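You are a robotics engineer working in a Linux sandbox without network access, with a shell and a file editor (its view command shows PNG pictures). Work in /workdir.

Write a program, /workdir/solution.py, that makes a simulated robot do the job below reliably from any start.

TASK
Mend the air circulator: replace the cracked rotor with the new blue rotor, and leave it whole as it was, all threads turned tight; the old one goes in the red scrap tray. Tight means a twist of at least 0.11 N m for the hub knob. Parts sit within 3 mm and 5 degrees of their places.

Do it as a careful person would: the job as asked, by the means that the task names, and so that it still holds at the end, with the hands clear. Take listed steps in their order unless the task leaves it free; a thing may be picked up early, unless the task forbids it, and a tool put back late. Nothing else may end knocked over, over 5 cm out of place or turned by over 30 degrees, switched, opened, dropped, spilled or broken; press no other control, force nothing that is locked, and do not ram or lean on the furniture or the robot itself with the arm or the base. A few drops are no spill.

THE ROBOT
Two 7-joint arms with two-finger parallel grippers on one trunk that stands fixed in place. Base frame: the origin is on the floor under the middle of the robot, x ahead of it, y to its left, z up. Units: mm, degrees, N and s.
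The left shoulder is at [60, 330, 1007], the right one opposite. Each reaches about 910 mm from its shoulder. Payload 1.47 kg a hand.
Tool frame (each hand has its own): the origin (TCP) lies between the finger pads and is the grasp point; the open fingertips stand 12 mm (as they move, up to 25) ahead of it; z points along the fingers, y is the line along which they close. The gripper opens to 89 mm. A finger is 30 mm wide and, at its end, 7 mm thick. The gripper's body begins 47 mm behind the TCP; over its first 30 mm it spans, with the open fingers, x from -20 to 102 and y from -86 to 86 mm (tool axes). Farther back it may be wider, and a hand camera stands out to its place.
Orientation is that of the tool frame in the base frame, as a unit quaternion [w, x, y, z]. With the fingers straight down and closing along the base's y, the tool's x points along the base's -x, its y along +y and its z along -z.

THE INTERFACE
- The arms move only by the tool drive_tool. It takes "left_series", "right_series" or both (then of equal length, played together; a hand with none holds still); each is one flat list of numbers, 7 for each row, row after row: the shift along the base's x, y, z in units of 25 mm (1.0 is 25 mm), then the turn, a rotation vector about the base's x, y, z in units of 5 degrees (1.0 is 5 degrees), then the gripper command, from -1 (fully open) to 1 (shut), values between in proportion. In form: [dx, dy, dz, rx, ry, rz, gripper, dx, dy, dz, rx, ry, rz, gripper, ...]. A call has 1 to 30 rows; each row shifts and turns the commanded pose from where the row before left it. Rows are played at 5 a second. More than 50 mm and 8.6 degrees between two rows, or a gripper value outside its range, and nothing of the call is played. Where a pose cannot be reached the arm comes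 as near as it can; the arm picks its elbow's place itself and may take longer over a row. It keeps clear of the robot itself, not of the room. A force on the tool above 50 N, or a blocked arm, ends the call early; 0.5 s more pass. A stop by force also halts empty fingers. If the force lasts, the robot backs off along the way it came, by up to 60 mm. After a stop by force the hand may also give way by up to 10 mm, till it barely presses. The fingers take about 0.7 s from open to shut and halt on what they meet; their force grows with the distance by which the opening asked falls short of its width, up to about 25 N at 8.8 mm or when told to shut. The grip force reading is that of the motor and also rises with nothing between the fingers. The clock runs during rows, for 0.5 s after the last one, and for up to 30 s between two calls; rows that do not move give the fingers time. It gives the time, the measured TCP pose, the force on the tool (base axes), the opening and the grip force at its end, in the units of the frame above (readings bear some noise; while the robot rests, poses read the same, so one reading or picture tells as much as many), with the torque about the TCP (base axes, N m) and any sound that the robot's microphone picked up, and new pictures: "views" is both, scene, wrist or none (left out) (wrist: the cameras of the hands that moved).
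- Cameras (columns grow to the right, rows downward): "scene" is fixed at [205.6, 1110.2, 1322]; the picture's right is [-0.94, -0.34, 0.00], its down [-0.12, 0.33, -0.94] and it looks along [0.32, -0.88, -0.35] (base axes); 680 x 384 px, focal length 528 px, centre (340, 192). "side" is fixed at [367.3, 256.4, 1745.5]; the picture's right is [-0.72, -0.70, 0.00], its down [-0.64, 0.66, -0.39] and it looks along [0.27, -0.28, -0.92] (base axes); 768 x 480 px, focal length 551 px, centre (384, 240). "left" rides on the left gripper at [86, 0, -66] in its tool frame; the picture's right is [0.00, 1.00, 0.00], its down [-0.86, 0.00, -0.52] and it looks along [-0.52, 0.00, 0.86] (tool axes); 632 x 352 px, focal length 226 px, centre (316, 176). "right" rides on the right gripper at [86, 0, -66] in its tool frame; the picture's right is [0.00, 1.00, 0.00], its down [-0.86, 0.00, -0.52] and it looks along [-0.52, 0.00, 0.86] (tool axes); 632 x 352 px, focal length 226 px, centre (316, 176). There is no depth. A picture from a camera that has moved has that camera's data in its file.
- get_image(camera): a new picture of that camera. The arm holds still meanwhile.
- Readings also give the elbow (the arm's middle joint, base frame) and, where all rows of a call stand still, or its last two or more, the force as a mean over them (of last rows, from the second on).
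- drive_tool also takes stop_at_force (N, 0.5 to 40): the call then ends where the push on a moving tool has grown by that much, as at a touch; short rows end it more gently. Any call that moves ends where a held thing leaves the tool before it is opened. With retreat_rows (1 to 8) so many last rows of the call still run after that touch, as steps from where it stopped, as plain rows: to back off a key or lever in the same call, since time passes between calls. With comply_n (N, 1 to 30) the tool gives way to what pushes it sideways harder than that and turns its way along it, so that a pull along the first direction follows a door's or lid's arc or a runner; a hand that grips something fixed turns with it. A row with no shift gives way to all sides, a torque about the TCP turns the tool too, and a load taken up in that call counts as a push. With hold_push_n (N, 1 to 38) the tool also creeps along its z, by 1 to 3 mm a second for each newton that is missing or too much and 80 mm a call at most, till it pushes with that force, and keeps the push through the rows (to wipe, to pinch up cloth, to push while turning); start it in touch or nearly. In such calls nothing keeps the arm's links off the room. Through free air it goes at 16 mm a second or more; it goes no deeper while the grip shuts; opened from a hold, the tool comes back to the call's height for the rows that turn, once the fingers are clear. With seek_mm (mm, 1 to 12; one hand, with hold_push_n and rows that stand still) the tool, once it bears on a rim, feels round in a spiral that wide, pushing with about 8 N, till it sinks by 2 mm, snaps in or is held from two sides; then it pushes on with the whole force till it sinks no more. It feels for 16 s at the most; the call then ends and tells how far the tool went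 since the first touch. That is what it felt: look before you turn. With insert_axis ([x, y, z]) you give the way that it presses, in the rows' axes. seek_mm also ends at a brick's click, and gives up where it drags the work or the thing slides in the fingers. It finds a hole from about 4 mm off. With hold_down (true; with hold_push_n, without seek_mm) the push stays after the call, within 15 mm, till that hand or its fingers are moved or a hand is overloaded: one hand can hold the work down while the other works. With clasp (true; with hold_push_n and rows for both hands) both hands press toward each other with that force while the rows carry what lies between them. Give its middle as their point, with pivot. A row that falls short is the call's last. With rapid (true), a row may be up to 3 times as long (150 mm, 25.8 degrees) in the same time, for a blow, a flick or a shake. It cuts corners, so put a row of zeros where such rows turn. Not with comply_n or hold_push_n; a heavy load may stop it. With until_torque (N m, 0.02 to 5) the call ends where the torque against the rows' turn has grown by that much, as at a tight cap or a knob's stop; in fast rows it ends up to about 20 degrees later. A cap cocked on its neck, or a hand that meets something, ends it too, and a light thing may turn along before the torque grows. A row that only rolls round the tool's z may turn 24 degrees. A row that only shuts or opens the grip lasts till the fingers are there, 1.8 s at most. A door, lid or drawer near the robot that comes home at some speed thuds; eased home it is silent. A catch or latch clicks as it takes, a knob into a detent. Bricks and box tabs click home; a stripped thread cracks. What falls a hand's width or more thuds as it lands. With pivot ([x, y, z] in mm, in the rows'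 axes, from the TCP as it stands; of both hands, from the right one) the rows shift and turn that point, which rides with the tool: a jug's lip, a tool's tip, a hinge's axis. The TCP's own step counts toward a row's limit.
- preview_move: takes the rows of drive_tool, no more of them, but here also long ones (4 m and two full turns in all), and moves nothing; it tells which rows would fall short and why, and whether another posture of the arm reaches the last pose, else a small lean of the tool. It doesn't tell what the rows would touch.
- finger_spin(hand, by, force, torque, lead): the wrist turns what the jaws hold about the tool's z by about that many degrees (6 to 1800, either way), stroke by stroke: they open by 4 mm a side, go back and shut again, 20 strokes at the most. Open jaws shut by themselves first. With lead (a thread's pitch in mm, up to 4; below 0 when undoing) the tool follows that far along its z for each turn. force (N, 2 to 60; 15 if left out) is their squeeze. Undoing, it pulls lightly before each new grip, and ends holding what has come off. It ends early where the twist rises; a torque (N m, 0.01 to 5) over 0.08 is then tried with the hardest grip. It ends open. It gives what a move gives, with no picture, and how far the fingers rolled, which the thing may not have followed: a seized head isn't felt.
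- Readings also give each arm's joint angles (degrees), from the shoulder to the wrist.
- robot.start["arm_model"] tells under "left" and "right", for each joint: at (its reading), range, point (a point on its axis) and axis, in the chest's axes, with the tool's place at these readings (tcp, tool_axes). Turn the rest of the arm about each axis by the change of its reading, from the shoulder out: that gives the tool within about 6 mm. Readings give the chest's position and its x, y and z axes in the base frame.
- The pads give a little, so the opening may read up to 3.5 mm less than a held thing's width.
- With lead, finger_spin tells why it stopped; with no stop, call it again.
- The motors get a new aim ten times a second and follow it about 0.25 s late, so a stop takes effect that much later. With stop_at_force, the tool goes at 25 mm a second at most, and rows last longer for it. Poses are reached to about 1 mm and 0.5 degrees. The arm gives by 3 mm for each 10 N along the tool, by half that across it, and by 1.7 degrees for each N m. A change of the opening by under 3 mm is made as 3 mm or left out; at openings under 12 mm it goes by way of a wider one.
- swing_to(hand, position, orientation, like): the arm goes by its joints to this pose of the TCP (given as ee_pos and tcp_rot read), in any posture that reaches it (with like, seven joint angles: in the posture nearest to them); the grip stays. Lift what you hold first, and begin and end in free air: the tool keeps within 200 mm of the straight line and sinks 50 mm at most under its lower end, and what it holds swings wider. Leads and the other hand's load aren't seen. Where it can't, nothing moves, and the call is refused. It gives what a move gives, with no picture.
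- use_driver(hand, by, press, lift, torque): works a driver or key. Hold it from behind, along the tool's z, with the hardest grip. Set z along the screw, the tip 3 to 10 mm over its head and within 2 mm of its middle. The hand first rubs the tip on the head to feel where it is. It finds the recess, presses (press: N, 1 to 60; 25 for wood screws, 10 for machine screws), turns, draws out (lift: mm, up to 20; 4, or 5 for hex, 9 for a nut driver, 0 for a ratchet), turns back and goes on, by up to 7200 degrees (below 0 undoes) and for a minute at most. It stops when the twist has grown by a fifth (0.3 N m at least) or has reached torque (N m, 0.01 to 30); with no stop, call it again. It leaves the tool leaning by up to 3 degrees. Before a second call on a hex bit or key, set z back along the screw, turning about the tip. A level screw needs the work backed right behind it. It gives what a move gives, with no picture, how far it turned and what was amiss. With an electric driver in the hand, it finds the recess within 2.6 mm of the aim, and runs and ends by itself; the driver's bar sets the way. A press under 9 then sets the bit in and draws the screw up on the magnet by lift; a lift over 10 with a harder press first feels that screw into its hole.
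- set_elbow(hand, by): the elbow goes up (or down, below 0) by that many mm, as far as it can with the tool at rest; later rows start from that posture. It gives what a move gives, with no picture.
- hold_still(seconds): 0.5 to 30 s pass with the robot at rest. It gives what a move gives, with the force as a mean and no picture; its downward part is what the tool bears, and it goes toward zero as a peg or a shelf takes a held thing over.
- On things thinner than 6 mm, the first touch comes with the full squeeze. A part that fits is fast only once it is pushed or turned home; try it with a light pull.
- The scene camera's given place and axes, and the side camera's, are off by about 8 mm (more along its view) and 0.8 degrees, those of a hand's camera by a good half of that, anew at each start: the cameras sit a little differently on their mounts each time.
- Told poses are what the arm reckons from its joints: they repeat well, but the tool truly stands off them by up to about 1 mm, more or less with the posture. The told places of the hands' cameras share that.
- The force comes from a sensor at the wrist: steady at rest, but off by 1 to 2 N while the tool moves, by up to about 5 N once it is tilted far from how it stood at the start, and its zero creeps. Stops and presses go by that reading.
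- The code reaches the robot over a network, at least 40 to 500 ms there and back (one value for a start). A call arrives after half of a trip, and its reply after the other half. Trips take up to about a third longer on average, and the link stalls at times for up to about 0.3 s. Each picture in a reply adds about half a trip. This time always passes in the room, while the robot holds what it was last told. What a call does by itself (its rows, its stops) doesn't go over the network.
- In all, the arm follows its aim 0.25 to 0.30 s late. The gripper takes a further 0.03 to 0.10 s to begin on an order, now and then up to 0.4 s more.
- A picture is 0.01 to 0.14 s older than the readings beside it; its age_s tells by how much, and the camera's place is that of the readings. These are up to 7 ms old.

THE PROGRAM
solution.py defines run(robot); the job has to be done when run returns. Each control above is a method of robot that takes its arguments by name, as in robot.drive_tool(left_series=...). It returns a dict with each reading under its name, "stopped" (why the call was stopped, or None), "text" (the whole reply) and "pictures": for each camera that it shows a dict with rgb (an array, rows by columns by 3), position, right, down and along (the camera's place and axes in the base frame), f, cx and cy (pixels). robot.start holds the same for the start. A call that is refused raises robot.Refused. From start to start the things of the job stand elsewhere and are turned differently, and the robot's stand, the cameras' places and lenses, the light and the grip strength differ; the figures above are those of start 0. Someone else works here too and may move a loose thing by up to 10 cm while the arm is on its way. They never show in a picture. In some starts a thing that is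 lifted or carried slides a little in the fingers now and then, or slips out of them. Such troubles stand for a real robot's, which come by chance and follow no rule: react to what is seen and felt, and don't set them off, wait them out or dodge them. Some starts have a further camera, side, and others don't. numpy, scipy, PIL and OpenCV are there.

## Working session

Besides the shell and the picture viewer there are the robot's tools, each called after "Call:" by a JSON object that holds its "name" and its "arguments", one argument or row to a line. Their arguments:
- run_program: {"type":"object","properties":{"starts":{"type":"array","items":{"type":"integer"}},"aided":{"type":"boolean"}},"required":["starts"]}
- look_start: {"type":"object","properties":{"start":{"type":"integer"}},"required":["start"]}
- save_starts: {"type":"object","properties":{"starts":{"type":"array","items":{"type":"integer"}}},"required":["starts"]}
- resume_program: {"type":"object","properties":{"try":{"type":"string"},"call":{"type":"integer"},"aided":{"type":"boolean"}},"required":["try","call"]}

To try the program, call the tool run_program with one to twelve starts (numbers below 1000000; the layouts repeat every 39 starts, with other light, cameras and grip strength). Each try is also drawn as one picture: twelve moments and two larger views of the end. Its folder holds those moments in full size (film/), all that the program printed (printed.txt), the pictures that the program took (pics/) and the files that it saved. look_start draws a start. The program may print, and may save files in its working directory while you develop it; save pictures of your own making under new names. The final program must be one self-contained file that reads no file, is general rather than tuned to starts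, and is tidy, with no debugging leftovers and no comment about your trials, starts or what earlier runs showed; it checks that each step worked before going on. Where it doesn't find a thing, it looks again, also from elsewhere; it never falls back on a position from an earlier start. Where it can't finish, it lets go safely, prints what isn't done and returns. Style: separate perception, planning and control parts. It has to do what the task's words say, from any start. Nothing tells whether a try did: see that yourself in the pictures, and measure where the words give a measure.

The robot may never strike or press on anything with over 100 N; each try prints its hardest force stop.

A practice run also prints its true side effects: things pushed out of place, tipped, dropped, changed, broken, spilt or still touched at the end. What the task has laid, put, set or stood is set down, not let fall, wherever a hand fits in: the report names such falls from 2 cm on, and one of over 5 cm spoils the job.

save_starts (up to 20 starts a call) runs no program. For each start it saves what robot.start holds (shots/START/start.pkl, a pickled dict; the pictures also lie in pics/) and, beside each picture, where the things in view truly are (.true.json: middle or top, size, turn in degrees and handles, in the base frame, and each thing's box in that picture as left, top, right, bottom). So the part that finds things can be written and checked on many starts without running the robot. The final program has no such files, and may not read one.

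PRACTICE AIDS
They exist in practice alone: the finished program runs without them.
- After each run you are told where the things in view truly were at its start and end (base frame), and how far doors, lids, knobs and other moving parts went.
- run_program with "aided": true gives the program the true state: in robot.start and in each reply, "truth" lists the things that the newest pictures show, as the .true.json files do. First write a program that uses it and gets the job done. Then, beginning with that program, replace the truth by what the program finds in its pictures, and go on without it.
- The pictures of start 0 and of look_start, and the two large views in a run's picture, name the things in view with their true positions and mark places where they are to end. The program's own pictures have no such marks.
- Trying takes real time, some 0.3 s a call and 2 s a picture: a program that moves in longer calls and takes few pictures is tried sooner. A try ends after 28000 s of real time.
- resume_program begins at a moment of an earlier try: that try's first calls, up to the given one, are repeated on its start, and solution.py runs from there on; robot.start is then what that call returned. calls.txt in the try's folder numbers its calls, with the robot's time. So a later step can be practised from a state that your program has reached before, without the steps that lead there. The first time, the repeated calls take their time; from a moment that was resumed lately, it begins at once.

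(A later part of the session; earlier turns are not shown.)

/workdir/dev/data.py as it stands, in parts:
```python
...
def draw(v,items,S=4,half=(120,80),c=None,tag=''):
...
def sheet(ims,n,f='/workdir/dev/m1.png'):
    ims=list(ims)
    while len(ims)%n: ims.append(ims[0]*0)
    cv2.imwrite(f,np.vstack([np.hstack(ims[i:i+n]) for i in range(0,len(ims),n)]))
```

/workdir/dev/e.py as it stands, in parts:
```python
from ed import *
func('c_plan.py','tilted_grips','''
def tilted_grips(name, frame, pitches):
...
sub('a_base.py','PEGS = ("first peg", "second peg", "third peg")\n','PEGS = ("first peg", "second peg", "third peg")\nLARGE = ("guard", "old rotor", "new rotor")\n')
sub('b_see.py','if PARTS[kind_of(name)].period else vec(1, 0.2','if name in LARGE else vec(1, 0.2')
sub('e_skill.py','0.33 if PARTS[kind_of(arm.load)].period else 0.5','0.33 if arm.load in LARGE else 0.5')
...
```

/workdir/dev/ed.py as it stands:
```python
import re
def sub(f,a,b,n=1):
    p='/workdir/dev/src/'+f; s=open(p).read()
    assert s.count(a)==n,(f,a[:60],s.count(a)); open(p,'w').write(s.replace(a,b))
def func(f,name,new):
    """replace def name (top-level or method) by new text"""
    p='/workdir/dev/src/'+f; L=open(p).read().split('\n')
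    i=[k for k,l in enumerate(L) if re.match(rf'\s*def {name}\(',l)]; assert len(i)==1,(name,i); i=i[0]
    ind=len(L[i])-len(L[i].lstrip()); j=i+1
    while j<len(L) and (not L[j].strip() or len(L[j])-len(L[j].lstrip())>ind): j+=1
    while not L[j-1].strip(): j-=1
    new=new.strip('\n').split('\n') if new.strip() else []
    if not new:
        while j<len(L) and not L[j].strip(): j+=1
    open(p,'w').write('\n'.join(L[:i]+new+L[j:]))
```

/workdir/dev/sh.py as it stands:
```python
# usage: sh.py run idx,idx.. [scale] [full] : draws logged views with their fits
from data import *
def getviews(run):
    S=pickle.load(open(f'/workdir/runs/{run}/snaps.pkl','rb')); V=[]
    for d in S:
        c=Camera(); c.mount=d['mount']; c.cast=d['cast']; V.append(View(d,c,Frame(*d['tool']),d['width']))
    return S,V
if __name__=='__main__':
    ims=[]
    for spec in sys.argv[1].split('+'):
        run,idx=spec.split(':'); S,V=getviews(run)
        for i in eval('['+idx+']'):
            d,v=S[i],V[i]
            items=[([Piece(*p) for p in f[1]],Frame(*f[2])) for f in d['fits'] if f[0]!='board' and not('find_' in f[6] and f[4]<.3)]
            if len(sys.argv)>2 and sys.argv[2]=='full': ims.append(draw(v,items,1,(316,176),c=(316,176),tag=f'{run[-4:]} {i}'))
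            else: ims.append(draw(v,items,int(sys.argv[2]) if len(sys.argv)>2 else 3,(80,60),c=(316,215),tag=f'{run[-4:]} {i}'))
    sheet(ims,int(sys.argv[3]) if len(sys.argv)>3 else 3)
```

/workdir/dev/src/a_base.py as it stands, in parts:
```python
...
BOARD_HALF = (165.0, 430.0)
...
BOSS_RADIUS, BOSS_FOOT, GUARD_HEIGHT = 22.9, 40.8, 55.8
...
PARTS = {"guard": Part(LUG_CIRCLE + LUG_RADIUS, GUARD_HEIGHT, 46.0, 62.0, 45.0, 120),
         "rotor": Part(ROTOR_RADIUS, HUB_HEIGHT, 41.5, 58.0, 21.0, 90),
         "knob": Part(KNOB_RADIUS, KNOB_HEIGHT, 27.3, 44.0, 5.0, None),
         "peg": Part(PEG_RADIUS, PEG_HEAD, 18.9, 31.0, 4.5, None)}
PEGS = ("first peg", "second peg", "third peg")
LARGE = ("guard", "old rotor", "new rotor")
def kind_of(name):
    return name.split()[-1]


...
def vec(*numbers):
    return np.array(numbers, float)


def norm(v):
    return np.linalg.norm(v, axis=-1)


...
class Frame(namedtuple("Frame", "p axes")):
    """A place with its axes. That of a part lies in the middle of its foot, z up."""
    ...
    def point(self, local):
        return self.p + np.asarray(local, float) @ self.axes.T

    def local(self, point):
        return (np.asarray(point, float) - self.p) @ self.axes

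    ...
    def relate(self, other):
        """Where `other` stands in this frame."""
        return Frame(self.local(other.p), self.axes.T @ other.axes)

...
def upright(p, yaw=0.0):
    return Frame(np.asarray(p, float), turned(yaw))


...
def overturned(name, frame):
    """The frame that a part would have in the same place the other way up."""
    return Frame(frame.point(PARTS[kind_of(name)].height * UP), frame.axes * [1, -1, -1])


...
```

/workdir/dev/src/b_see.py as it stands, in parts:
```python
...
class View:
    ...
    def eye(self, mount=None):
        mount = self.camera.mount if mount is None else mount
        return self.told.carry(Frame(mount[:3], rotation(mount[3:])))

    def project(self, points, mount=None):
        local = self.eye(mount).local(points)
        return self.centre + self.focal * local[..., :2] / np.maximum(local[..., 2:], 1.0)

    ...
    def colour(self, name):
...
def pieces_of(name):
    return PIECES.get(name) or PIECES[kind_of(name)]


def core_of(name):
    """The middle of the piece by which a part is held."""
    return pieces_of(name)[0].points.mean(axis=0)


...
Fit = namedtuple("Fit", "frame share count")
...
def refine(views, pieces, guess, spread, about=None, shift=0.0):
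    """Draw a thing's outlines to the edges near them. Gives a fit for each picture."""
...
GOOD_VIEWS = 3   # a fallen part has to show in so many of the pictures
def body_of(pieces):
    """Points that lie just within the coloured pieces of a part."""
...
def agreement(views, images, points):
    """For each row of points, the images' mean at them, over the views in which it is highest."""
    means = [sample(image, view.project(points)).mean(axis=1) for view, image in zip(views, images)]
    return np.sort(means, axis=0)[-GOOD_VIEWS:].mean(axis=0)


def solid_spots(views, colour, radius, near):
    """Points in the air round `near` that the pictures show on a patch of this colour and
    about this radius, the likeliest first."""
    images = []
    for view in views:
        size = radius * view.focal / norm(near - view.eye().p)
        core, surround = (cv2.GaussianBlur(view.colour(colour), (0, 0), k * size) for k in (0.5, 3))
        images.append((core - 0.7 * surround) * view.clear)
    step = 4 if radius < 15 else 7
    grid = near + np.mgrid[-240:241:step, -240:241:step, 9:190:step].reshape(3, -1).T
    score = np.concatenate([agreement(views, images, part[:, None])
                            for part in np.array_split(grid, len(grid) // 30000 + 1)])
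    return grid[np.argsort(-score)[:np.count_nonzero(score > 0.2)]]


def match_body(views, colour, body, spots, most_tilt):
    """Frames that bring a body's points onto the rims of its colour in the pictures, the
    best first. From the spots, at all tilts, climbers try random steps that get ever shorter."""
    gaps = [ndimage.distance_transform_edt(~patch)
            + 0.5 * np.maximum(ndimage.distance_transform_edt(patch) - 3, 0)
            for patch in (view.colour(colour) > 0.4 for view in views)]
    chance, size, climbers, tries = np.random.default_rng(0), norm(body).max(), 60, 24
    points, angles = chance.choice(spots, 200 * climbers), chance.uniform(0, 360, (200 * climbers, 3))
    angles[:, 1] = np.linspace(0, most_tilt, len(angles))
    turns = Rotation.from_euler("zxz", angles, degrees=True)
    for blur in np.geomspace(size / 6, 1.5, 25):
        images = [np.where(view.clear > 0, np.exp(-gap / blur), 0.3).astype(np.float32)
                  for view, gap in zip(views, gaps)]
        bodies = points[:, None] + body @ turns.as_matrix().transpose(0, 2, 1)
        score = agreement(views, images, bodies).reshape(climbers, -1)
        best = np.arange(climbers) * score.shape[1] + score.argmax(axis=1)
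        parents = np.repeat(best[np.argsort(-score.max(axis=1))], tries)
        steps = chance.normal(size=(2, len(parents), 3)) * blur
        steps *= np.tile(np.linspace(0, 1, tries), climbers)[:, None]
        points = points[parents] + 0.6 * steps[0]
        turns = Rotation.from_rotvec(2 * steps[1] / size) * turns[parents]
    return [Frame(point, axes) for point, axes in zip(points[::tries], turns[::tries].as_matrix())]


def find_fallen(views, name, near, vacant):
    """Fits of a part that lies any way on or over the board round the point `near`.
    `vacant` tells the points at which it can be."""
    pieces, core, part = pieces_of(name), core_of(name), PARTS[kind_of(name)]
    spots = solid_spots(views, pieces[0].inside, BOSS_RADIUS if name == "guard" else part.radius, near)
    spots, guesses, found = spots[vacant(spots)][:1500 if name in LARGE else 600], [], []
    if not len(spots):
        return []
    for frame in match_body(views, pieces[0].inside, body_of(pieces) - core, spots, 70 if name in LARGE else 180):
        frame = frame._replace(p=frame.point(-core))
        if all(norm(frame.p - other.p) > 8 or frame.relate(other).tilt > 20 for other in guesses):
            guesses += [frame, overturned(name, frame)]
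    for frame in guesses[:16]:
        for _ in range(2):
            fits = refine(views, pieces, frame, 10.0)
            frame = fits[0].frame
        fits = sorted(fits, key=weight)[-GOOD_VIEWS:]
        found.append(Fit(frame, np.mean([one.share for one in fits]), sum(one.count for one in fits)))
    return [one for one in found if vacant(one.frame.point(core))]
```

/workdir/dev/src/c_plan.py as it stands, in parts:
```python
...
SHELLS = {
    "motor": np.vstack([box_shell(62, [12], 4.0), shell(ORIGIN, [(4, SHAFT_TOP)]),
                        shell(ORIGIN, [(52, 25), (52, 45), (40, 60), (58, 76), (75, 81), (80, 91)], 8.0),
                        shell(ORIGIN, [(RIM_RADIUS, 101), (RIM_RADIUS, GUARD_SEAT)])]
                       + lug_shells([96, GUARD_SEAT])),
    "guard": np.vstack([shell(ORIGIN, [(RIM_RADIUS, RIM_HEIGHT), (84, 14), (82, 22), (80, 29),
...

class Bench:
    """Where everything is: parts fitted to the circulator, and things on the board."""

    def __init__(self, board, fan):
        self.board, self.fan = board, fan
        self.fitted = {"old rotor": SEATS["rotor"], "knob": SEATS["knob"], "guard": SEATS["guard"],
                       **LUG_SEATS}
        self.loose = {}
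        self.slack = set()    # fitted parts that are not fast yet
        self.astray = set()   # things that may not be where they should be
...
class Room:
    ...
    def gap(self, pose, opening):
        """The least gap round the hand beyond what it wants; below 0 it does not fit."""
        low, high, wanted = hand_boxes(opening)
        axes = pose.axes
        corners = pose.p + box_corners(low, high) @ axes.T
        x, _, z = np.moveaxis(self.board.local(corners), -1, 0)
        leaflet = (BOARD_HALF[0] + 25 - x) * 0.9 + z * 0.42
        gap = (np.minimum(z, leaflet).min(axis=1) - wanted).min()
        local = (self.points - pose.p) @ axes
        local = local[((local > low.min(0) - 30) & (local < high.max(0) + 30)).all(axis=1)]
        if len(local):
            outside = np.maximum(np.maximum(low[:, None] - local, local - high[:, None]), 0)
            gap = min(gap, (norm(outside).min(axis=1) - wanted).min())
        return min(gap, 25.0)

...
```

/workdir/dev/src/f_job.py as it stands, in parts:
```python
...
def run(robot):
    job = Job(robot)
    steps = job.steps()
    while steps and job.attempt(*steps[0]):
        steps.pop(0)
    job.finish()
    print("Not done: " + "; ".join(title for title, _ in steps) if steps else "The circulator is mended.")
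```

```bash
cd /workdir/runs; grep -n -A26 'INJECT knob' 032_start83/log.txt | cut -c1-200; grep -n -A14 'INJECT peg' 032_start78/log.txt | cut -c1-200;  sed -n '/157.7    fallen/,/230.2    fallen/p' 032_start78/log.txt | grep -v 'LOOK\|views_round'| cut -c1-200
```

```text
284: 644.0 INJECT knob 2
285- 645.5 r drive<move<insert<start_knob  [651.1, -179.3, 908.8] [15.0, 0.0] F [1.0, 0.0, 0.0] w 37.2 
286- 646.7 r drive<move<insert<start_knob  [651.1, -179.3, 908.9] [15.0, 0.0] F [1.0, 0.0, 0.0] w 37.2 
287- 648.3 r drive<move<insert<start_knob  [651.2, -179.5, 909.0] [15.0, 0.0] F [1.0, -1.0, 1.0] w 27.9 
288- 648.3 !!!!! the right hand lost what it held
289- 649.8 r drive<back_out<recover<attempt  [650.5, -179.1, 955.6] [15.0, 0.0] F [1.0, 0.0, 0.0] w 27.9 
290- 651.3 r drive<move<travel<arrive  [650.5, -179.2, 955.3] [15.0, -0.0] F [1.0, 0.0, 0.0] w 27.9 
291- 651.3 LOOK 47 see_held<line_up<start_knob
292- 651.3    fit knob fit_held<see_held 0.05/2 moved [3.6, 0.9, -0.4] 0.1 err [3.4, 1.5, 8.4] tilt 0.5/2
293- 651.3    fit motor see<line_up 0.77/194 moved [-1.8, -0.5, 0.0] 0.4 err [0.5, 0.6, 0.3] yaw 0.1 tilt 0.0/0
294- 652.8 r drive<move<hover<line_up  [649.4, -179.8, 925.5] [15.0, 0.0] F [1.0, 0.0, 1.0] w 27.9 
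295- 654.1 r drive<move<insert<start_knob  [649.2, -180.0, 908.9] [15.0, 0.0] F [2.0, -1.0, -0.0] w 27.9 
296- 655.3 r drive<insert<start_knob<screw_knob {'stop_at_force': 4} [649.2, -180.0, 908.9] [15.0, 0.0] F [1.0, -0.0, 1.0] w 27.9 ['stopped in row 3 (right hand): TOUCH']
297- 661.1 r drive<press<insert<start_knob {'hold_push_n': 8.0, 'seek_mm': 4} [648.9, -180.3, 908.8] [14.0, 1.0] F [1.0, -0.0, 0.0] w 27.9 ['the right tool went since the first touch: [-0.3, -0.2, 0.0
298- 661.1 !!!!! the knob does not go onto the shaft
299- 662.6 r drive<back_out<recover<attempt  [648.9, -179.5, 955.7] [14.0, 1.0] F [1.0, 0.0, 0.0] w 27.9 
300- 665.6 r drive<move<travel<arrive  [572.4, 11.0, 826.4] [30.0, -0.0] F [1.0, 1.0, 0.0] w 27.9 
301- 665.6 LOOK 48 see_held<set_down<set_aside
302- 665.6    fit knob fit_held<see_held 0.19/8 moved [4.4, 2.8, -0.7] 0.1 err [4.1, 2.4, 8.2] tilt 0.3/1
303- 667.0 r drive<move<hover<set_down  [572.2, 11.1, 796.8] [30.0, -0.0] F [1.0, 0.0, -0.0] w 27.9 
304- 668.6 r drive<lower<set_down<set_aside {'stop_at_force': 3.0} [572.9, 11.0, 781.2] [30.0, -0.0] F [1.0, 0.0, 0.0] w 27.9 ['stopped in row 5 (right hand): TOUCH']
305- 670.9 r drive<back_out<recover<attempt  [571.8, 10.6, 923.3] [30.0, -0.0] F [1.0, -0.0, -0.0] w 27.9 
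306- 675.2 r drive<move<travel<park  [380.3, -450.3, 1110.2] [0.0, 25.0] F [1.0, -0.0, -0.0] w 27.9 
307- 680.2 l drive<move<travel<lookouts  [703.9, 31.9, 902.7] [-25.0, 28.0] F [1.0, -0.0, -0.0] w 88.7 
308- 680.2 LOOK 49 lookouts<scan_board<search
309- 680.2    fit guard fit_any<find_loose 0.72/251 moved [2.5, -0.8, 1.3] 0.2 err [3.3, -1.0, 1.6] yaw -0.2 tilt 0.0/0
310- 680.2    fit guard fit_any<find_loose 0.72/249 moved [0.5, 1.2, 1.3] 0.2 err [3.3, -1.0, 1.6] yaw -0.2 tilt 0.0/0
45:  80.6 INJECT peg 17
46-  85.2 r drive<move<travel<arrive  [502.8, -224.4, 837.1] [105.0, 20.0] F [-0.0, 0.0, 0.0] w 27.5 
47-  86.5 r drive<move<travel<arrive  [502.8, -224.5, 837.2] [105.0, 20.0] F [-0.0, 0.0, 0.0] w 27.5 
48-  88.3 r drive<move<travel<arrive  [502.8, -224.5, 837.2] [105.0, 20.0] F [-0.0, -0.0, 0.0] w 0.0 
49-  88.3 !!!!! the right hand lost what it held
50-  89.7 r drive<open<recover<attempt  [502.8, -224.5, 837.2] [105.0, 20.0] F [-0.0, -0.0, 0.0] w 29.9 
51-  94.0 r drive<move<travel<views_round  [443.9, -233.2, 983.3] [14.0, 28.0] F [-0.0, -0.0, -0.0] w 88.7 
52-  94.0 LOOK 9 views_round<track_down<search
53-  97.5 r drive<move<travel<views_round  [501.1, -223.8, 963.4] [89.0, 10.0] F [-0.0, 0.0, 0.0] w 88.7 
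54-  97.5 LOOK 10 views_round<track_down<search
55- 100.9 r drive<move<travel<views_round  [493.5, -215.4, 963.7] [159.0, 5.0] F [-0.0, -0.0, 0.0] w 88.7 
56- 100.9 LOOK 11 views_round<track_down<search
57- 107.8 r drive<move<travel<views_round  [498.9, -212.3, 963.0] [-61.0, 10.0] F [0.0, -0.0, 0.0] w 88.7 
58- 108.6 r drive<move<travel<views_round  [498.8, -212.0, 963.1] [-61.0, 10.0] F [0.0, -0.0, -0.0] w 88.7 
59- 108.6 LOOK 12 views_round<track_down<search
 157.7    fallen first peg 0.41/54 at [506.5, -219.2, 763.2] tilt 38
 157.7    fallen first peg 0.36/47 at [498.5, -217.0, 771.6] tilt 142
 157.7    truth [([501.0, -218.0, 760.0], 0), ([624.0, -85.0, 858.0], 0), ([613.0, -265.0, 858.0], 0)]
 173.2 r drive<move<travel<grasp  [534.6, -223.8, 960.7] [84.0, -27.0] F [0.0, -0.0, -0.0] w 31.3 
 176.9 r drive<move<travel<grasp  [492.7, -211.3, 839.2] [153.0, -37.0] F [0.0, 0.0, 0.0] w 31.3 
 178.7 r drive<grasp<pick_up<rescue {'stop_at_force': 8} [492.2, -211.7, 809.7] [153.0, -37.0] F [-0.0, 0.0, -0.0] w 31.3 
 178.7    fit peg fit_near<see 0.50/34 moved [-3.5, 1.2, -0.8] 0.5 err [2.1, -0.1, 2.5] tilt 37.5/0
 178.7    fit peg fit_near<see 0.47/32 moved [-11.5, 1.1, -0.7] 1.2 err [2.0, -0.1, 2.5] tilt 37.5/0
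 178.7    fit peg fit_near<see 0.47/32 moved [-7.5, -5.8, -0.8] 0.7 err [2.1, -0.1, 2.5] tilt 37.5/0
 178.7    fit peg fit_near<see 0.54/37 moved [0.4, -5.6, -0.7] 0.6 err [1.9, 0.1, 2.5] tilt 37.5/0
 178.7    fit peg fit_near<see 0.49/33 moved [4.4, 1.5, -0.7] 2.7 err [1.9, 0.2, 2.5] tilt 37.5/0
 178.7    fit peg fit_near<see 0.47/32 moved [0.4, 8.5, -0.7] 3.2 err [1.9, 0.2, 2.6] tilt 37.5/0
 178.7    fit peg fit_near<see 0.49/33 moved [-7.5, 8.4, -0.7] 2.6 err [2.0, 0.2, 2.5] tilt 37.5/0
 180.7 r drive<move<grasp<pick_up  [488.5, -209.9, 809.9] [153.0, -37.0] F [0.0, 0.0, -0.0] w 31.3 
 182.7 r drive<grasp<pick_up<rescue {'stop_at_force': 5} [488.6, -209.9, 784.6] [153.0, -37.0] F [0.0, 0.0, 0.0] w 31.3 
 183.9 r drive<shut<grasp<pick_up  [488.6, -210.0, 784.6] [153.0, -37.0] F [0.0, -0.0, 1.0] w 19.1 
 185.8 r drive<lift<pick_up<rescue {'stop_at_force': 16} [488.9, -209.8, 810.1] [153.0, -37.0] F [0.0, 0.0, -0.0] w 19.1 
 189.4 r drive<back_out<travel<arrive  [487.7, -210.5, 959.7] [153.0, -37.0] F [-0.0, -0.0, -0.0] w 19.1 
 196.3 r drive<move<travel<arrive  [687.3, -13.9, 959.7] [-25.0, 53.0] F [-0.0, 0.0, -0.0] w 19.1 
 198.6 r drive<move<travel<arrive  [687.7, -13.6, 825.4] [-25.0, 60.0] F [-0.0, 0.0, -0.0] w 19.1 
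 199.8 r drive<move<lay_down<lay_aside  [687.7, -13.8, 795.4] [-25.0, 60.0] F [-0.0, 0.0, -0.0] w 19.1 
 202.6 r drive<lower<lay_down<lay_aside {'stop_at_force': 3.0} [688.2, -13.1, 767.7] [-25.0, 60.0] F [0.0, 0.0, 0.0] w 19.1 ['stopped in row 10 (right hand): TOUCH']
 203.8 r drive<open<let_go<lay_down  [688.2, -13.1, 767.6] [-25.0, 60.0] F [-0.0, 0.0, -0.0] w 30.7 
 205.0 r drive<move<let_go<lay_down  [688.2, -13.8, 793.8] [-25.0, 60.0] F [0.0, 0.0, -0.0] w 30.7 
 230.2    fallen first peg 0.74/82 at [714.2, -21.9, 751.3] tilt 94
```

```bash
cd /workdir/dev; export OMP_NUM_THREADS=1 OPENBLAS_NUM_THREADS=1; cat > t20.py <<'E'
from sh import *
def crops(run,pt,first,n=3,S=3):
    Sn,V=getviews(run); idx=[i for i,d in enumerate(Sn) if 'fallen' in d][first]; out=[]
    for v in V[idx:idx+5]:
        q=v.project(vec(*pt))
        if 0<q[0]<632 and 0<q[1]<352: out.append(draw(v,[],S,(66,50),c=q,tag=run[-2:]))
    return (out+[np.zeros((100*S,132*S,3),np.uint8)]*n)[:n]
ims=crops('032_start80',(909,-252,740),0)+crops('032_start74',(620,-150,843),-1)+crops('032_start76',(588,-75,842),-1)+crops('032_start73',(451,-138,752),0)+crops('032_start82',(625,-54,753),-1)
sheet(ims,3)
E
python t20.py
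```

```text
(no output)
```

View /workdir/dev/m1.png

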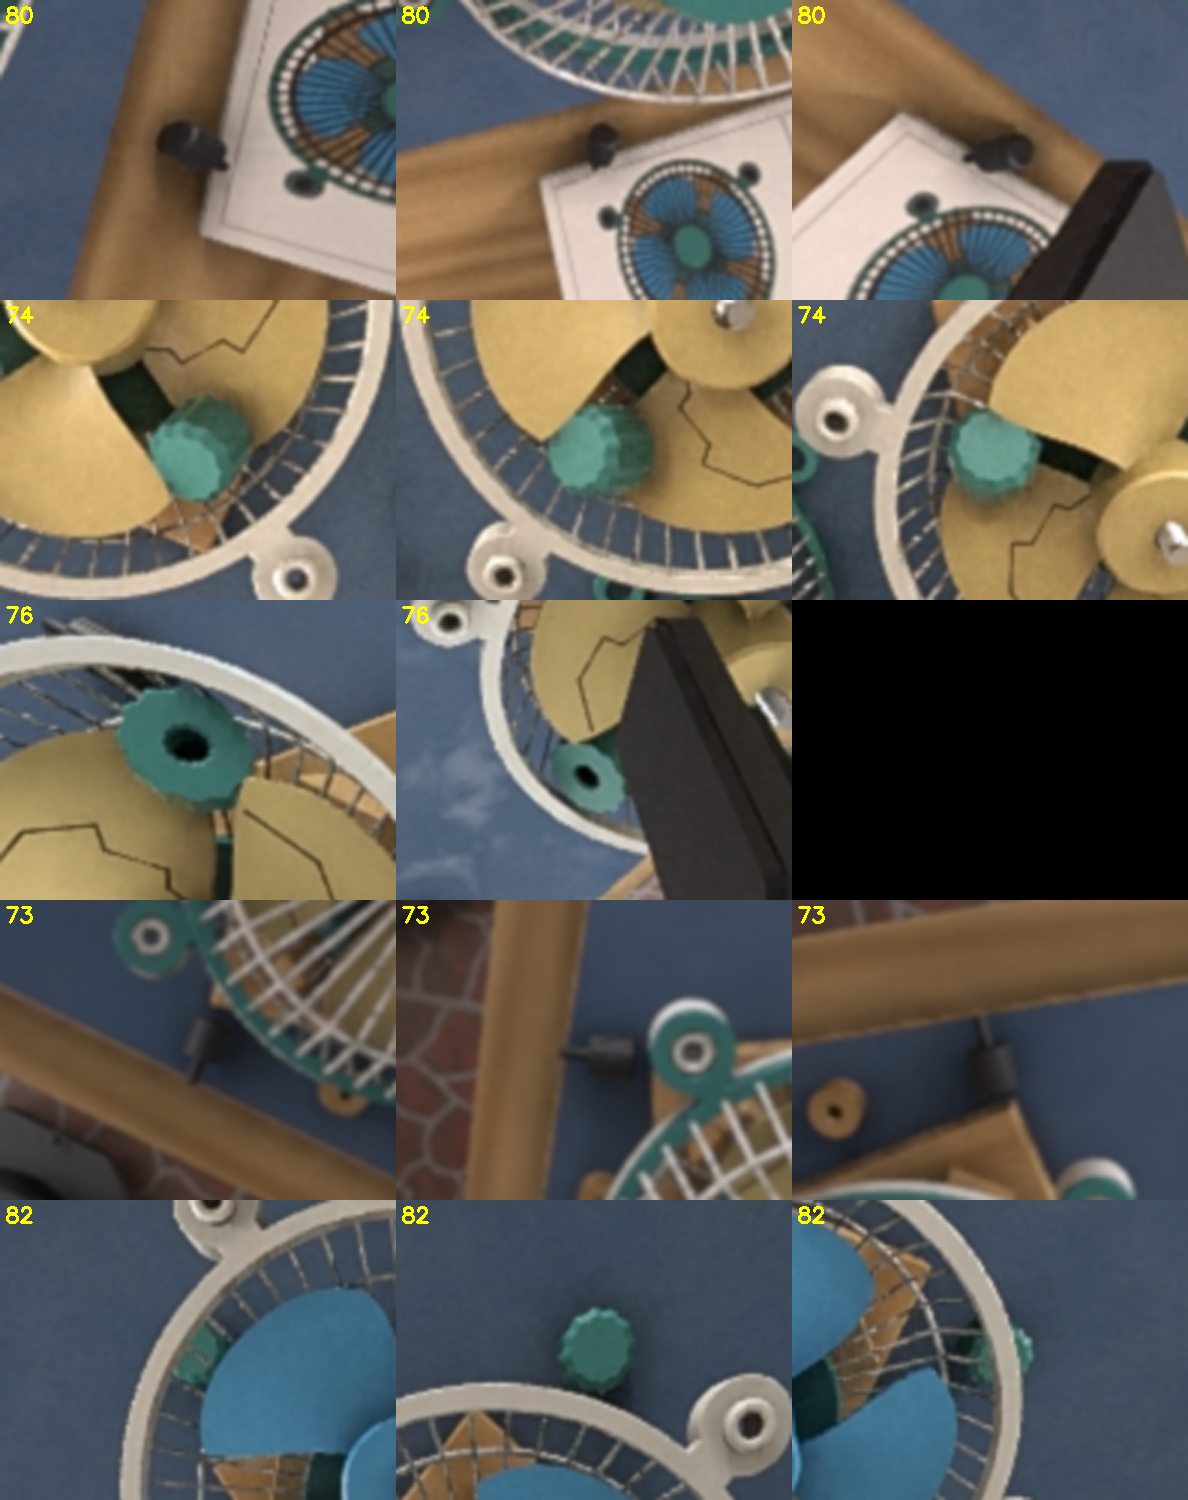

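```bash
cd /workdir/runs; grep -H "lost\|left the" 02[3-9]*/printed.txt 03[01]*/printed.txt | cut -c1-140 | uniq; grep -c . 028_*/printed.txt; grep -n -B6 -A3 '!!!!!' 028_*/log.txt | grep -i "w 0.0\|!!!!!" | cut -c1-220 | awk '{k=$3 $4 $5 $6 $7; if (c[k]++<2) print}' | head -30
```

```text
027_start47/printed.txt:take off the guard: the right hand lost what it held
030_start47/printed.txt:take off the guard: the right hand lost what it held
030_start59/printed.txt:take off the guard: the right hand lost what it held
030_start60/printed.txt:take off the old rotor: the right hand lost what it held
031_start47/printed.txt:take off the old rotor: the left hand lost what it held
031_start55/printed.txt:take off the guard: the right hand lost what it held
031_start59/printed.txt:take off the old rotor: the left hand lost what it held
028_start40/printed.txt:10
028_start41/printed.txt:1
028_start42/printed.txt:1
028_start43/printed.txt:3
028_start44/printed.txt:6
028_start46/printed.txt:13
028_start48/printed.txt:9
028_start49/printed.txt:9
028_start50/printed.txt:2
028_start51/printed.txt:2
028_start52/printed.txt:9
028_start63/printed.txt:2
028_start40/log.txt:92: 158.0 !!!!! the first peg does not go into the socket
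028_start40/log.txt:220: 877.1 !!!!! the knob does not run down its thread
028_start40/log.txt:237:1246.6 !!!!! the knob does not run down its thread
028_start40/log.txt:273:1665.6 !!!!! the knob does not run down its thread
028_start40/log.txt:283:1695.0 !!!!! the knob does not go onto the shaft
028_start40/log.txt:354:2528.8 !!!!! the knob is not where it was
028_start40/log.txt:359:2534.2 !!!!! there is no room for the knob
028_start43/log.txt:222: 884.7 !!!!! the knob does not run down its thread
028_start44/log.txt:31:  58.1 !!!!! the right arm does not get to its pose
028_start44/log.txt:35:  64.3 !!!!! the right arm does not get to its pose
028_start46/log.txt:270:1307.1 !!!!! the knob does not go onto the shaft
028_start46/log.txt:344:1569.1 !!!!! drive_tool was refused: 0 is not a number from 1 to 38
028_start46/log.txt-349-1574.6    fit fan see<line_up 0.46/92 moved [0.2, 0.0, 0.1] 0.1 err [-0.8, -0.2, 0.9] yaw 0.0 tilt 0.0/0
028_start46/log.txt:353:1580.0 !!!!! drive_tool was refused: 0 is not a number from 1 to 38
028_start48/log.txt-217- 545.5 r spin<spin_knob<screw_knob<st {'by': 1800, 'force': 25, 'lead': 1.5, 'torque': 0.24} [570.2, -172.6, 900.1] [36.0, -0.0] F [0.0, 0.0, 0.0] w 0.0 ['fingers rolled: 0.0', 'strokes: 0', 'stop
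028_start48/log.txt-218- 547.6 r spin<spin_knob<screw_knob<st {'by': 1800, 'force': 25, 'lead': 1.5, 'torque': 0.24} [570.2, -172.6, 900.1] [36.0, -0.0] F [0.0, 0.0, 0.0] w 0.0 ['fingers rolled: 0.0', 'strokes: 0', 'stop
028_start48/log.txt-219- 549.8 r spin<spin_knob<spin_off_knob<screw_knob {'by': -1800, 'force': 25, 'lead': -1.5} [570.2, -172.6, 900.1] [36.0, -0.0] F [0.0, -0.0, 0.0] w 0.0 ['fingers rolled: 0.0', 'strokes: 0', 'stoppe
028_start48/log.txt-220- 552.0 r spin<spin_knob<spin_off_knob<screw_knob {'by': -1800, 'force': 25, 'lead': -1.5} [570.2, -172.6, 900.1] [36.0, -0.0] F [0.0, 0.0, 0.0] w 0.0 ['fingers rolled: 0.0', 'strokes: 0', 'stopped
028_start48/log.txt:231: 563.1 !!!!! the knob is not where it was
028_start49/log.txt:186: 472.5 !!!!! the knob is not where it was
028_start49/log.txt:192: 477.2 !!!!! there is no room for the knob
028_start49/log.txt:193: 477.2 !!!!! there is no room for the knob
028_start52/log.txt:230: 745.4 !!!!! the first peg is not where it was
028_start52/log.txt:240: 765.3 !!!!! the first peg is not where it was
028_start52/log.txt:315: 911.3 !!!!! the right hand cannot get at the first peg
028_start52/log.txt:317: 913.0 !!!!! the right hand cannot get at the first peg
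028_start63/log.txt:158: 424.8 !!!!! the tray is not where it was
```

```bash
cd /workdir/dev; export OMP_NUM_THREADS=1 OPENBLAS_NUM_THREADS=1; python - <<'E'
from ed import *
func('b_see.py','solid_spots','''
def solid_spots(views, colour, radius, near):
    """Points in the air round `near` that the pictures show in the middle of a patch of this
    colour and about this radius, the likeliest first."""
    images = []
    for view in views:
        size = radius * view.focal / norm(near - view.eye().p)
        core, surround = (cv2.GaussianBlur(view.colour(colour), (0, 0), k * size) for k in (0.5, 3))
        images.append((core - 0.7 * surround) * view.clear)
    step = 4 if radius < 15 else 7
    grid = near + np.moveaxis(np.mgrid[-240:241:step, -240:241:step, 1:190:step], 0, -1)
    score = np.array([agreement(views, images, sheet.reshape(-1, 1, 3)) for sheet in grid])
    score = score.reshape(grid.shape[:3]) - norm(grid - near) / 2000
    peaks = (score == ndimage.maximum_filter(score, 7)) & (score > 0.1)
    return grid[peaks][np.argsort(-score[peaks])]
''')
func('b_see.py','match_body','''
def match_body(views, colour, body, spots, tilts):
    """Frames that bring a body's points onto the rims of its colour in the pictures: a list
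    for each spot, the best first. One climber for each spot and tilt tries random steps that
    get ever shorter."""
    gaps = [ndimage.distance_transform_edt(~patch)
            + 0.5 * np.maximum(ndimage.distance_transform_edt(patch) - 3, 0)
            for patch in (view.colour(colour) > 0.4 for view in views)]
    chance, size, climbers = np.random.default_rng(0), norm(body).max(), len(spots) * len(tilts)
    points = np.repeat(spots, 200 * len(tilts), axis=0) + chance.normal(size=(200 * climbers, 3)) * size / 5
    angles = chance.uniform(0, 360, points.shape)
    angles[:, 1] = np.tile(np.repeat(tilts, 200), len(spots))
    turns = Rotation.from_euler("zxz", angles, degrees=True)
    for blur in np.geomspace(size / 6, 1.5, 25):
        images = [np.where(view.clear > 0, np.exp(-gap / blur), 0.3).astype(np.float32)
                  for view, gap in zip(views, gaps)]
        bodies = points[:, None] + body @ turns.as_matrix().transpose(0, 2, 1)
        score = agreement(views, images, bodies).reshape(climbers, -1)
        best = np.arange(climbers) * score.shape[1] + score.argmax(axis=1)
        frames = [Frame(*pair) for pair in zip(points[best], turns[best].as_matrix())]
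        steps = chance.normal(size=(2, climbers, 24, 3)) * np.linspace(0, blur, 24)[:, None]
        points = (points[best, None] + 0.6 * steps[0]).reshape(-1, 3)
        turns = Rotation.from_rotvec(2 * steps[1].reshape(-1, 3) / size) * turns[np.repeat(best, 24)]
    ranks = np.argsort(-score.max(axis=1).reshape(len(spots), -1))
    return [[frames[k * len(tilts) + rank] for rank in row] for k, row in enumerate(ranks)]


def fit_in_all(views, pieces, frame, spread):
    """A thing's fit to several pictures, as the best of them bear it out."""
    for _ in range(2):
        fits = refine(views, pieces, frame, spread)
        frame = fits[0].frame
    fits = sorted(fits, key=weight)[-GOOD_VIEWS:]
    return Fit(frame, np.mean([one.share for one in fits]), sum(one.count for one in fits))
''')
func('b_see.py','find_fallen','''
def find_fallen(views, name, near, vacant):
    """Fits of a part that lies any way on or over the board round the point `near`.
    `vacant` tells the points at which it can be."""
    pieces, core, large = pieces_of(name), core_of(name), name in LARGE
    radius = BOSS_RADIUS if name == "guard" else PARTS[kind_of(name)].radius
    spots = [spot for spot in solid_spots(views, pieces[0].inside, radius, near) if vacant(spot)]
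    if not spots:
        return []
    tilts = np.linspace(0, 70, 30) if large else np.linspace(0, 180, 7)
    guesses = []
    for frames in match_body(views, pieces[0].inside, body_of(pieces) - core, spots[:3 if large else 10], tilts):
        for frame in (frame._replace(p=frame.point(-core)) for frame in frames[:8 if large else 2]):
            if all(norm(frame.p - other.p) > 8 or frame.relate(other).tilt > 20 for other in guesses):
                guesses += [frame, overturned(name, frame)]
    fits = (fit_in_all(views, pieces, frame, 10.0) for frame in guesses)
    return [found for found in fits if vacant(found.frame.point(core))]
''')
func('c_plan.py','vacant','''
    def vacant(self, name, point):
        """Whether the core of this thing can be at this point, as the others are."""
        others = {other: frame for other, frame in self.frames().items() if other != name}
        in_cores = [norm(point - frame.point(core_of(other))) < PARTS[kind_of(other)].width / 2 + 3
                    for other, frame in others.items() if kind_of(other) in PARTS]
        gaps = [norm(frame.local(point) - SHELLS[kind_of(other)]).min()
                for other, frame in others.items() if kind_of(other) != "rotor"]
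        least = 11 if name == "knob" else 7
        return not any(in_cores) and min(gaps) > least and leaflet_gap(self.board.local(point)) > -20
''')
sub('c_plan.py','''        x, _, z = np.moveaxis(self.board.local(corners), -1, 0)
        leaflet = (BOARD_HALF[0] + 25 - x) * 0.9 + z * 0.42
        gap = (np.minimum(z, leaflet).min(axis=1) - wanted).min()
''','''        corners = self.board.local(corners)
        gap = (np.minimum(corners[..., 2], leaflet_gap(corners)).min(axis=1) - wanted).min()
''')
sub('c_plan.py','''class Bench:
''','''def leaflet_gap(points):
    """How far points in the board's frame are in front of the leaflet that leans behind it."""
    return (BOARD_HALF[0] + 25 - points[..., 0]) * 0.9 + points[..., 2] * 0.42


class Bench:
''')
E
cat > t21.py <<'E'
# replay recorded searches for fallen parts
from sh import *
from multiprocessing import Pool
TN={'guard':('wire guard',(14,0,28)),'old rotor':('cracked rotor',(0,0,15)),'knob':('hub knob',(0,0,11)),'peg':('guard peg',(0,0,2.5)),'new rotor':('new blue rotor',(0,0,15))}
def one(run):
    S,V=getviews(run); out=[]; cnt={}
    for i,d in enumerate(S):
        if 'fallen' not in d: continue
        r=d['fallen']; name=r['name']; key='peg' if name in PEGS else name
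        cnt[name]=cnt.get(name,0)+1
        if cnt[name]>MAXN or KIND and key not in KIND: continue
        views=V[i:i+r['n']]; fr={k:Frame(*f) for k,f in r['frames'].items()}
        t=fr['tray']; board=upright(t.point((-70,-335,0)),t.yaw)
        B=Bench(board,fr.pop('motor')); B.fitted={}; B.loose=fr
        ts={tuple(x['centre']):x['tilt'] for s in S[i:i+r['n']] for x in s['truth'] if x['name']==TN[key][0]}
        ts={c:t for c,t in ts.items() if all(norm(f.p-c)>12 for k,f in fr.items() if k in PEGS and k!=name)}
        t0=time.time(); fs=sorted(find_fallen(views,name,r['near'],lambda p:B.vacant(name,p)),key=weight)[::-1]
        line=f"{run[-7:]} {i} {name} n{r['n']} {time.time()-t0:.0f}s true {[(round(norm(vec(*c[:2])-r['near'][:2])),c[2],t) for c,t in ts.items()]}: "
        for f in fs[:3]:
            e=min([norm(f.frame.point(TN[key][1])-c) for c in ts]+[999]); line+=f" {'OK' if e<(30 if key=='guard' else 6) else 'x'} {f.share:.2f}/{f.count} t{f.frame.tilt:.0f};"
        out.append(line)
    return out
MAXN=int(sys.argv[2]); KIND=sys.argv[3].split(',') if len(sys.argv)>3 else None
runs=[p.split('/')[-1] for g in sys.argv[1].split(',') for p in sorted(glob.glob(f'/workdir/runs/{g}*'))]
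for o in Pool(2).imap(one,runs):
    for l in o: print(l,flush=True)
E
timeout 570 python t21.py 031,032 2
```

```text
start47 26 old rotor n5 15s true [(17, 872.0, 18)]:  x 0.14/108 t44; x 0.12/90 t93; x 0.11/88 t102;
start55 15 guard n5 23s true [(15, 878.0, 0)]:  OK 0.63/720 t0; OK 0.13/145 t16; x 0.07/76 t128;
start59 26 old rotor n5 7s true [(1, 847.0, 0)]:  x 0.11/62 t78; x 0.10/62 t84; x 0.10/63 t80;
start71 9 second peg n5 15s true [(266, 752.0, 90)]:  OK 0.66/80 t89; x 0.56/59 t91; x 0.37/48 t172;
start71 19 second peg n5 14s true [(211, 752.0, 90)]:  OK 0.85/68 t76; x 0.67/48 t105; x 0.42/48 t30;
start71 39 guard n5 10s true [(66, 770.0, 180)]:  x 0.68/716 t1; x 0.68/705 t1; x 0.68/702 t1;
start71 45 guard n5 12s true [(14, 770.0, 180)]:  x 0.68/719 t1; x 0.67/717 t1; OK 0.38/379 t175;
start72 15 guard n5 14s true [(63, 826.0, 57)]:  OK 0.42/443 t57; x 0.11/95 t46; x 0.10/81 t28;
start72 21 guard n5 18s true [(29, 826.0, 57)]:  OK 0.43/446 t57; OK 0.44/433 t57; x 0.09/56 t52;
start73 9 second peg n5 15s true [(22, 752.0, 90)]:  OK 0.58/65 t83; OK 0.56/63 t84; x 0.43/49 t110;
start73 19 guard n5 13s true [(66, 777.0, 5)]:  OK 0.54/486 t4; OK 0.56/471 t4; OK 0.54/478 t4;
start73 36 old rotor n5 11s true [(2, 847.0, 0)]:  x 0.11/59 t58; x 0.09/56 t91; x 0.07/44 t93;
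start73 45 new rotor n5 2s true [(1, 757.0, 0)]:  OK 0.87/732 t0; x 0.28/239 t178;
start74 9 first peg n5 12s true [(268, 752.0, 90)]:  x 0.36/49 t40; x 0.30/41 t41; x 0.30/38 t149;
start74 19 first peg n5 11s true [(252, 752.0, 90)]:  x 0.32/62 t141; x 0.29/53 t87; x 0.28/54 t115;
start74 32 knob n5 9s true [(9, 843.0, 38)]:  OK 0.61/78 t118; OK 0.57/72 t62; OK 0.46/55 t96;
start76 12 first peg n5 9s true [(2, 760.0, 0)]:  x 0.47/55 t168; x 0.34/62 t57; OK 0.42/50 t20;
start76 22 first peg n5 13s true [(150, 760.0, 0)]:  OK 0.44/62 t21; x 0.37/49 t150; x 0.32/56 t72;
start76 70 knob n5 11s true [(17, 842.0, 143)]:  OK 0.81/105 t143; OK 0.80/103 t43; x 0.45/51 t62;
start76 76 knob n5 12s true [(220, 842.0, 143)]:  OK 0.45/60 t47; OK 0.42/52 t133; x 0.31/44 t6;
start77 13 third peg n5 6s true [(2, 760.0, 0)]:  x 0.37/43 t147; OK 0.35/41 t31; OK 0.34/40 t35;
start77 18 third peg n5 11s true [(239, 760.0, 0)]:  x 0.49/65 t174; x 0.41/47 t27; x 0.39/48 t68;
start78 9 first peg n5 11s true [(0, 760.0, 0)]:  x 0.42/47 t165; OK 0.40/45 t22; x 0.37/42 t122;
start78 15 first peg n5 11s true [(181, 760.0, 0)]:  x 0.38/50 t39; x 0.38/50 t142; x 0.40/46 t3;
start78 31 guard n5 11s true [(16, 770.0, 0)]:  OK 0.66/563 t0; OK 0.66/556 t0; OK 0.65/553 t0;
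start78 40 knob n5 12s true [(20, 753.0, 0)]:  OK 0.61/51 t88; OK 0.59/50 t91; OK 0.52/44 t93;
start78 47 knob n5 10s true [(153, 753.0, 0)]:  OK 0.47/42 t73; OK 0.39/34 t120; x 0.32/35 t72;
start80 11 first peg n5 12s true [(290, 740.0, 90)]:  x 0.37/48 t24; x 0.30/47 t161; x 0.34/41 t26;
start80 21 first peg n5 12s true [(269, 740.0, 90)]:  x 0.49/58 t94; OK 0.43/51 t100; x 0.41/48 t128;
start81 10 third peg n5 11s true [(1, 760.0, 0)]:  x 0.41/52 t110; x 0.43/49 t5; x 0.42/46 t175;
start81 20 third peg n5 11s true [(109, 760.0, 0)]:  x 0.40/50 t89; x 0.38/47 t49; x 0.38/46 t32;
start82 13 first peg n5 15s true [(56, 752.0, 90)]:  OK 0.80/90 t87; x 0.51/60 t93; x 0.38/54 t59;
start82 38 knob n5 12s true [(116, 753.0, 0)]:  x 0.43/57 t126; OK 0.51/48 t69; x 0.41/55 t115;
start83 11 first peg n5 14s true [(157, 752.0, 90)]:  OK 0.72/89 t85; x 0.53/65 t101; x 0.42/47 t165;
start83 16 first peg n5 12s true [(242, 752.0, 90)]:  OK 0.70/81 t86; x 0.52/60 t95; x 0.39/42 t148;
start83 34 new rotor n5 6s true [(1, 847.0, 0)]:  x 0.11/75 t74; x 0.09/61 t71; x 0.09/64 t101;
start84 14 second peg n5 14s true [(2, 760.0, 0)]:  x 0.40/43 t168; OK 0.39/42 t24; OK 0.30/35 t36;
start84 19 second peg n5 11s true [(196, 760.0, 0)]:  x 0.52/38 t101; x 0.39/48 t26; x 0.33/44 t85;
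start84 59 knob n5 7s true [(1, 881.0, 0)]:  x 0.34/31 t53; x 0.46/23 t39; x 0.41/19 t138;
```

```bash
cd /workdir/dev; export OMP_NUM_THREADS=1 OPENBLAS_NUM_THREADS=1; cat > t19.py <<'E'
from sh import *
for run,i,col,tr in (('031_start47',26,'tan',(653,-31,872)),('031_start59',26,'tan',(488,-210,847)),('032_start83',34,'blue',(650,-180,847)),('032_start73',45,'blue',(518,113,757))):
    S,V=getviews(run); r=S[i]['fallen']
    for rad in (72,55,40):
        print(run,rad,(solid_spots(V[i:i+5],col,rad,r['near'])[:4]-tr).round().tolist())
E
python t19.py
```

```text
031_start47 72 [[21.0, 0.0, -129.0], [168.0, 133.0, -10.0], [91.0, 196.0, 53.0], [210.0, 203.0, -52.0]]
031_start47 55 [[14.0, 7.0, -129.0], [175.0, 126.0, -10.0], [224.0, 224.0, -66.0], [63.0, 189.0, 53.0]]
031_start47 40 [[21.0, 0.0, -129.0], [63.0, 0.0, -94.0], [49.0, 42.0, -129.0], [14.0, -35.0, -80.0]]
031_start59 72 [[-2.0, 6.0, -104.0], [166.0, -64.0, 8.0]]
031_start59 55 [[-2.0, -1.0, -104.0], [180.0, -71.0, -13.0], [-170.0, -36.0, -97.0], [-121.0, 111.0, 15.0]]
031_start59 40 [[-9.0, -22.0, -104.0], [-170.0, -43.0, -97.0], [-114.0, 104.0, 36.0], [-135.0, 132.0, -27.0]]
032_start83 72 [[-2.0, -8.0, -104.0]]
032_start83 55 [[-2.0, -1.0, -104.0]]
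032_start83 40 [[-44.0, 13.0, -13.0], [-9.0, -50.0, -13.0], [12.0, 48.0, -20.0], [47.0, -8.0, -13.0]]
032_start73 72 [[-2.0, 4.0, -13.0]]
032_start73 55 [[-9.0, 4.0, -13.0]]
032_start73 40 [[-37.0, -3.0, -13.0], [-9.0, 39.0, -13.0]]
```

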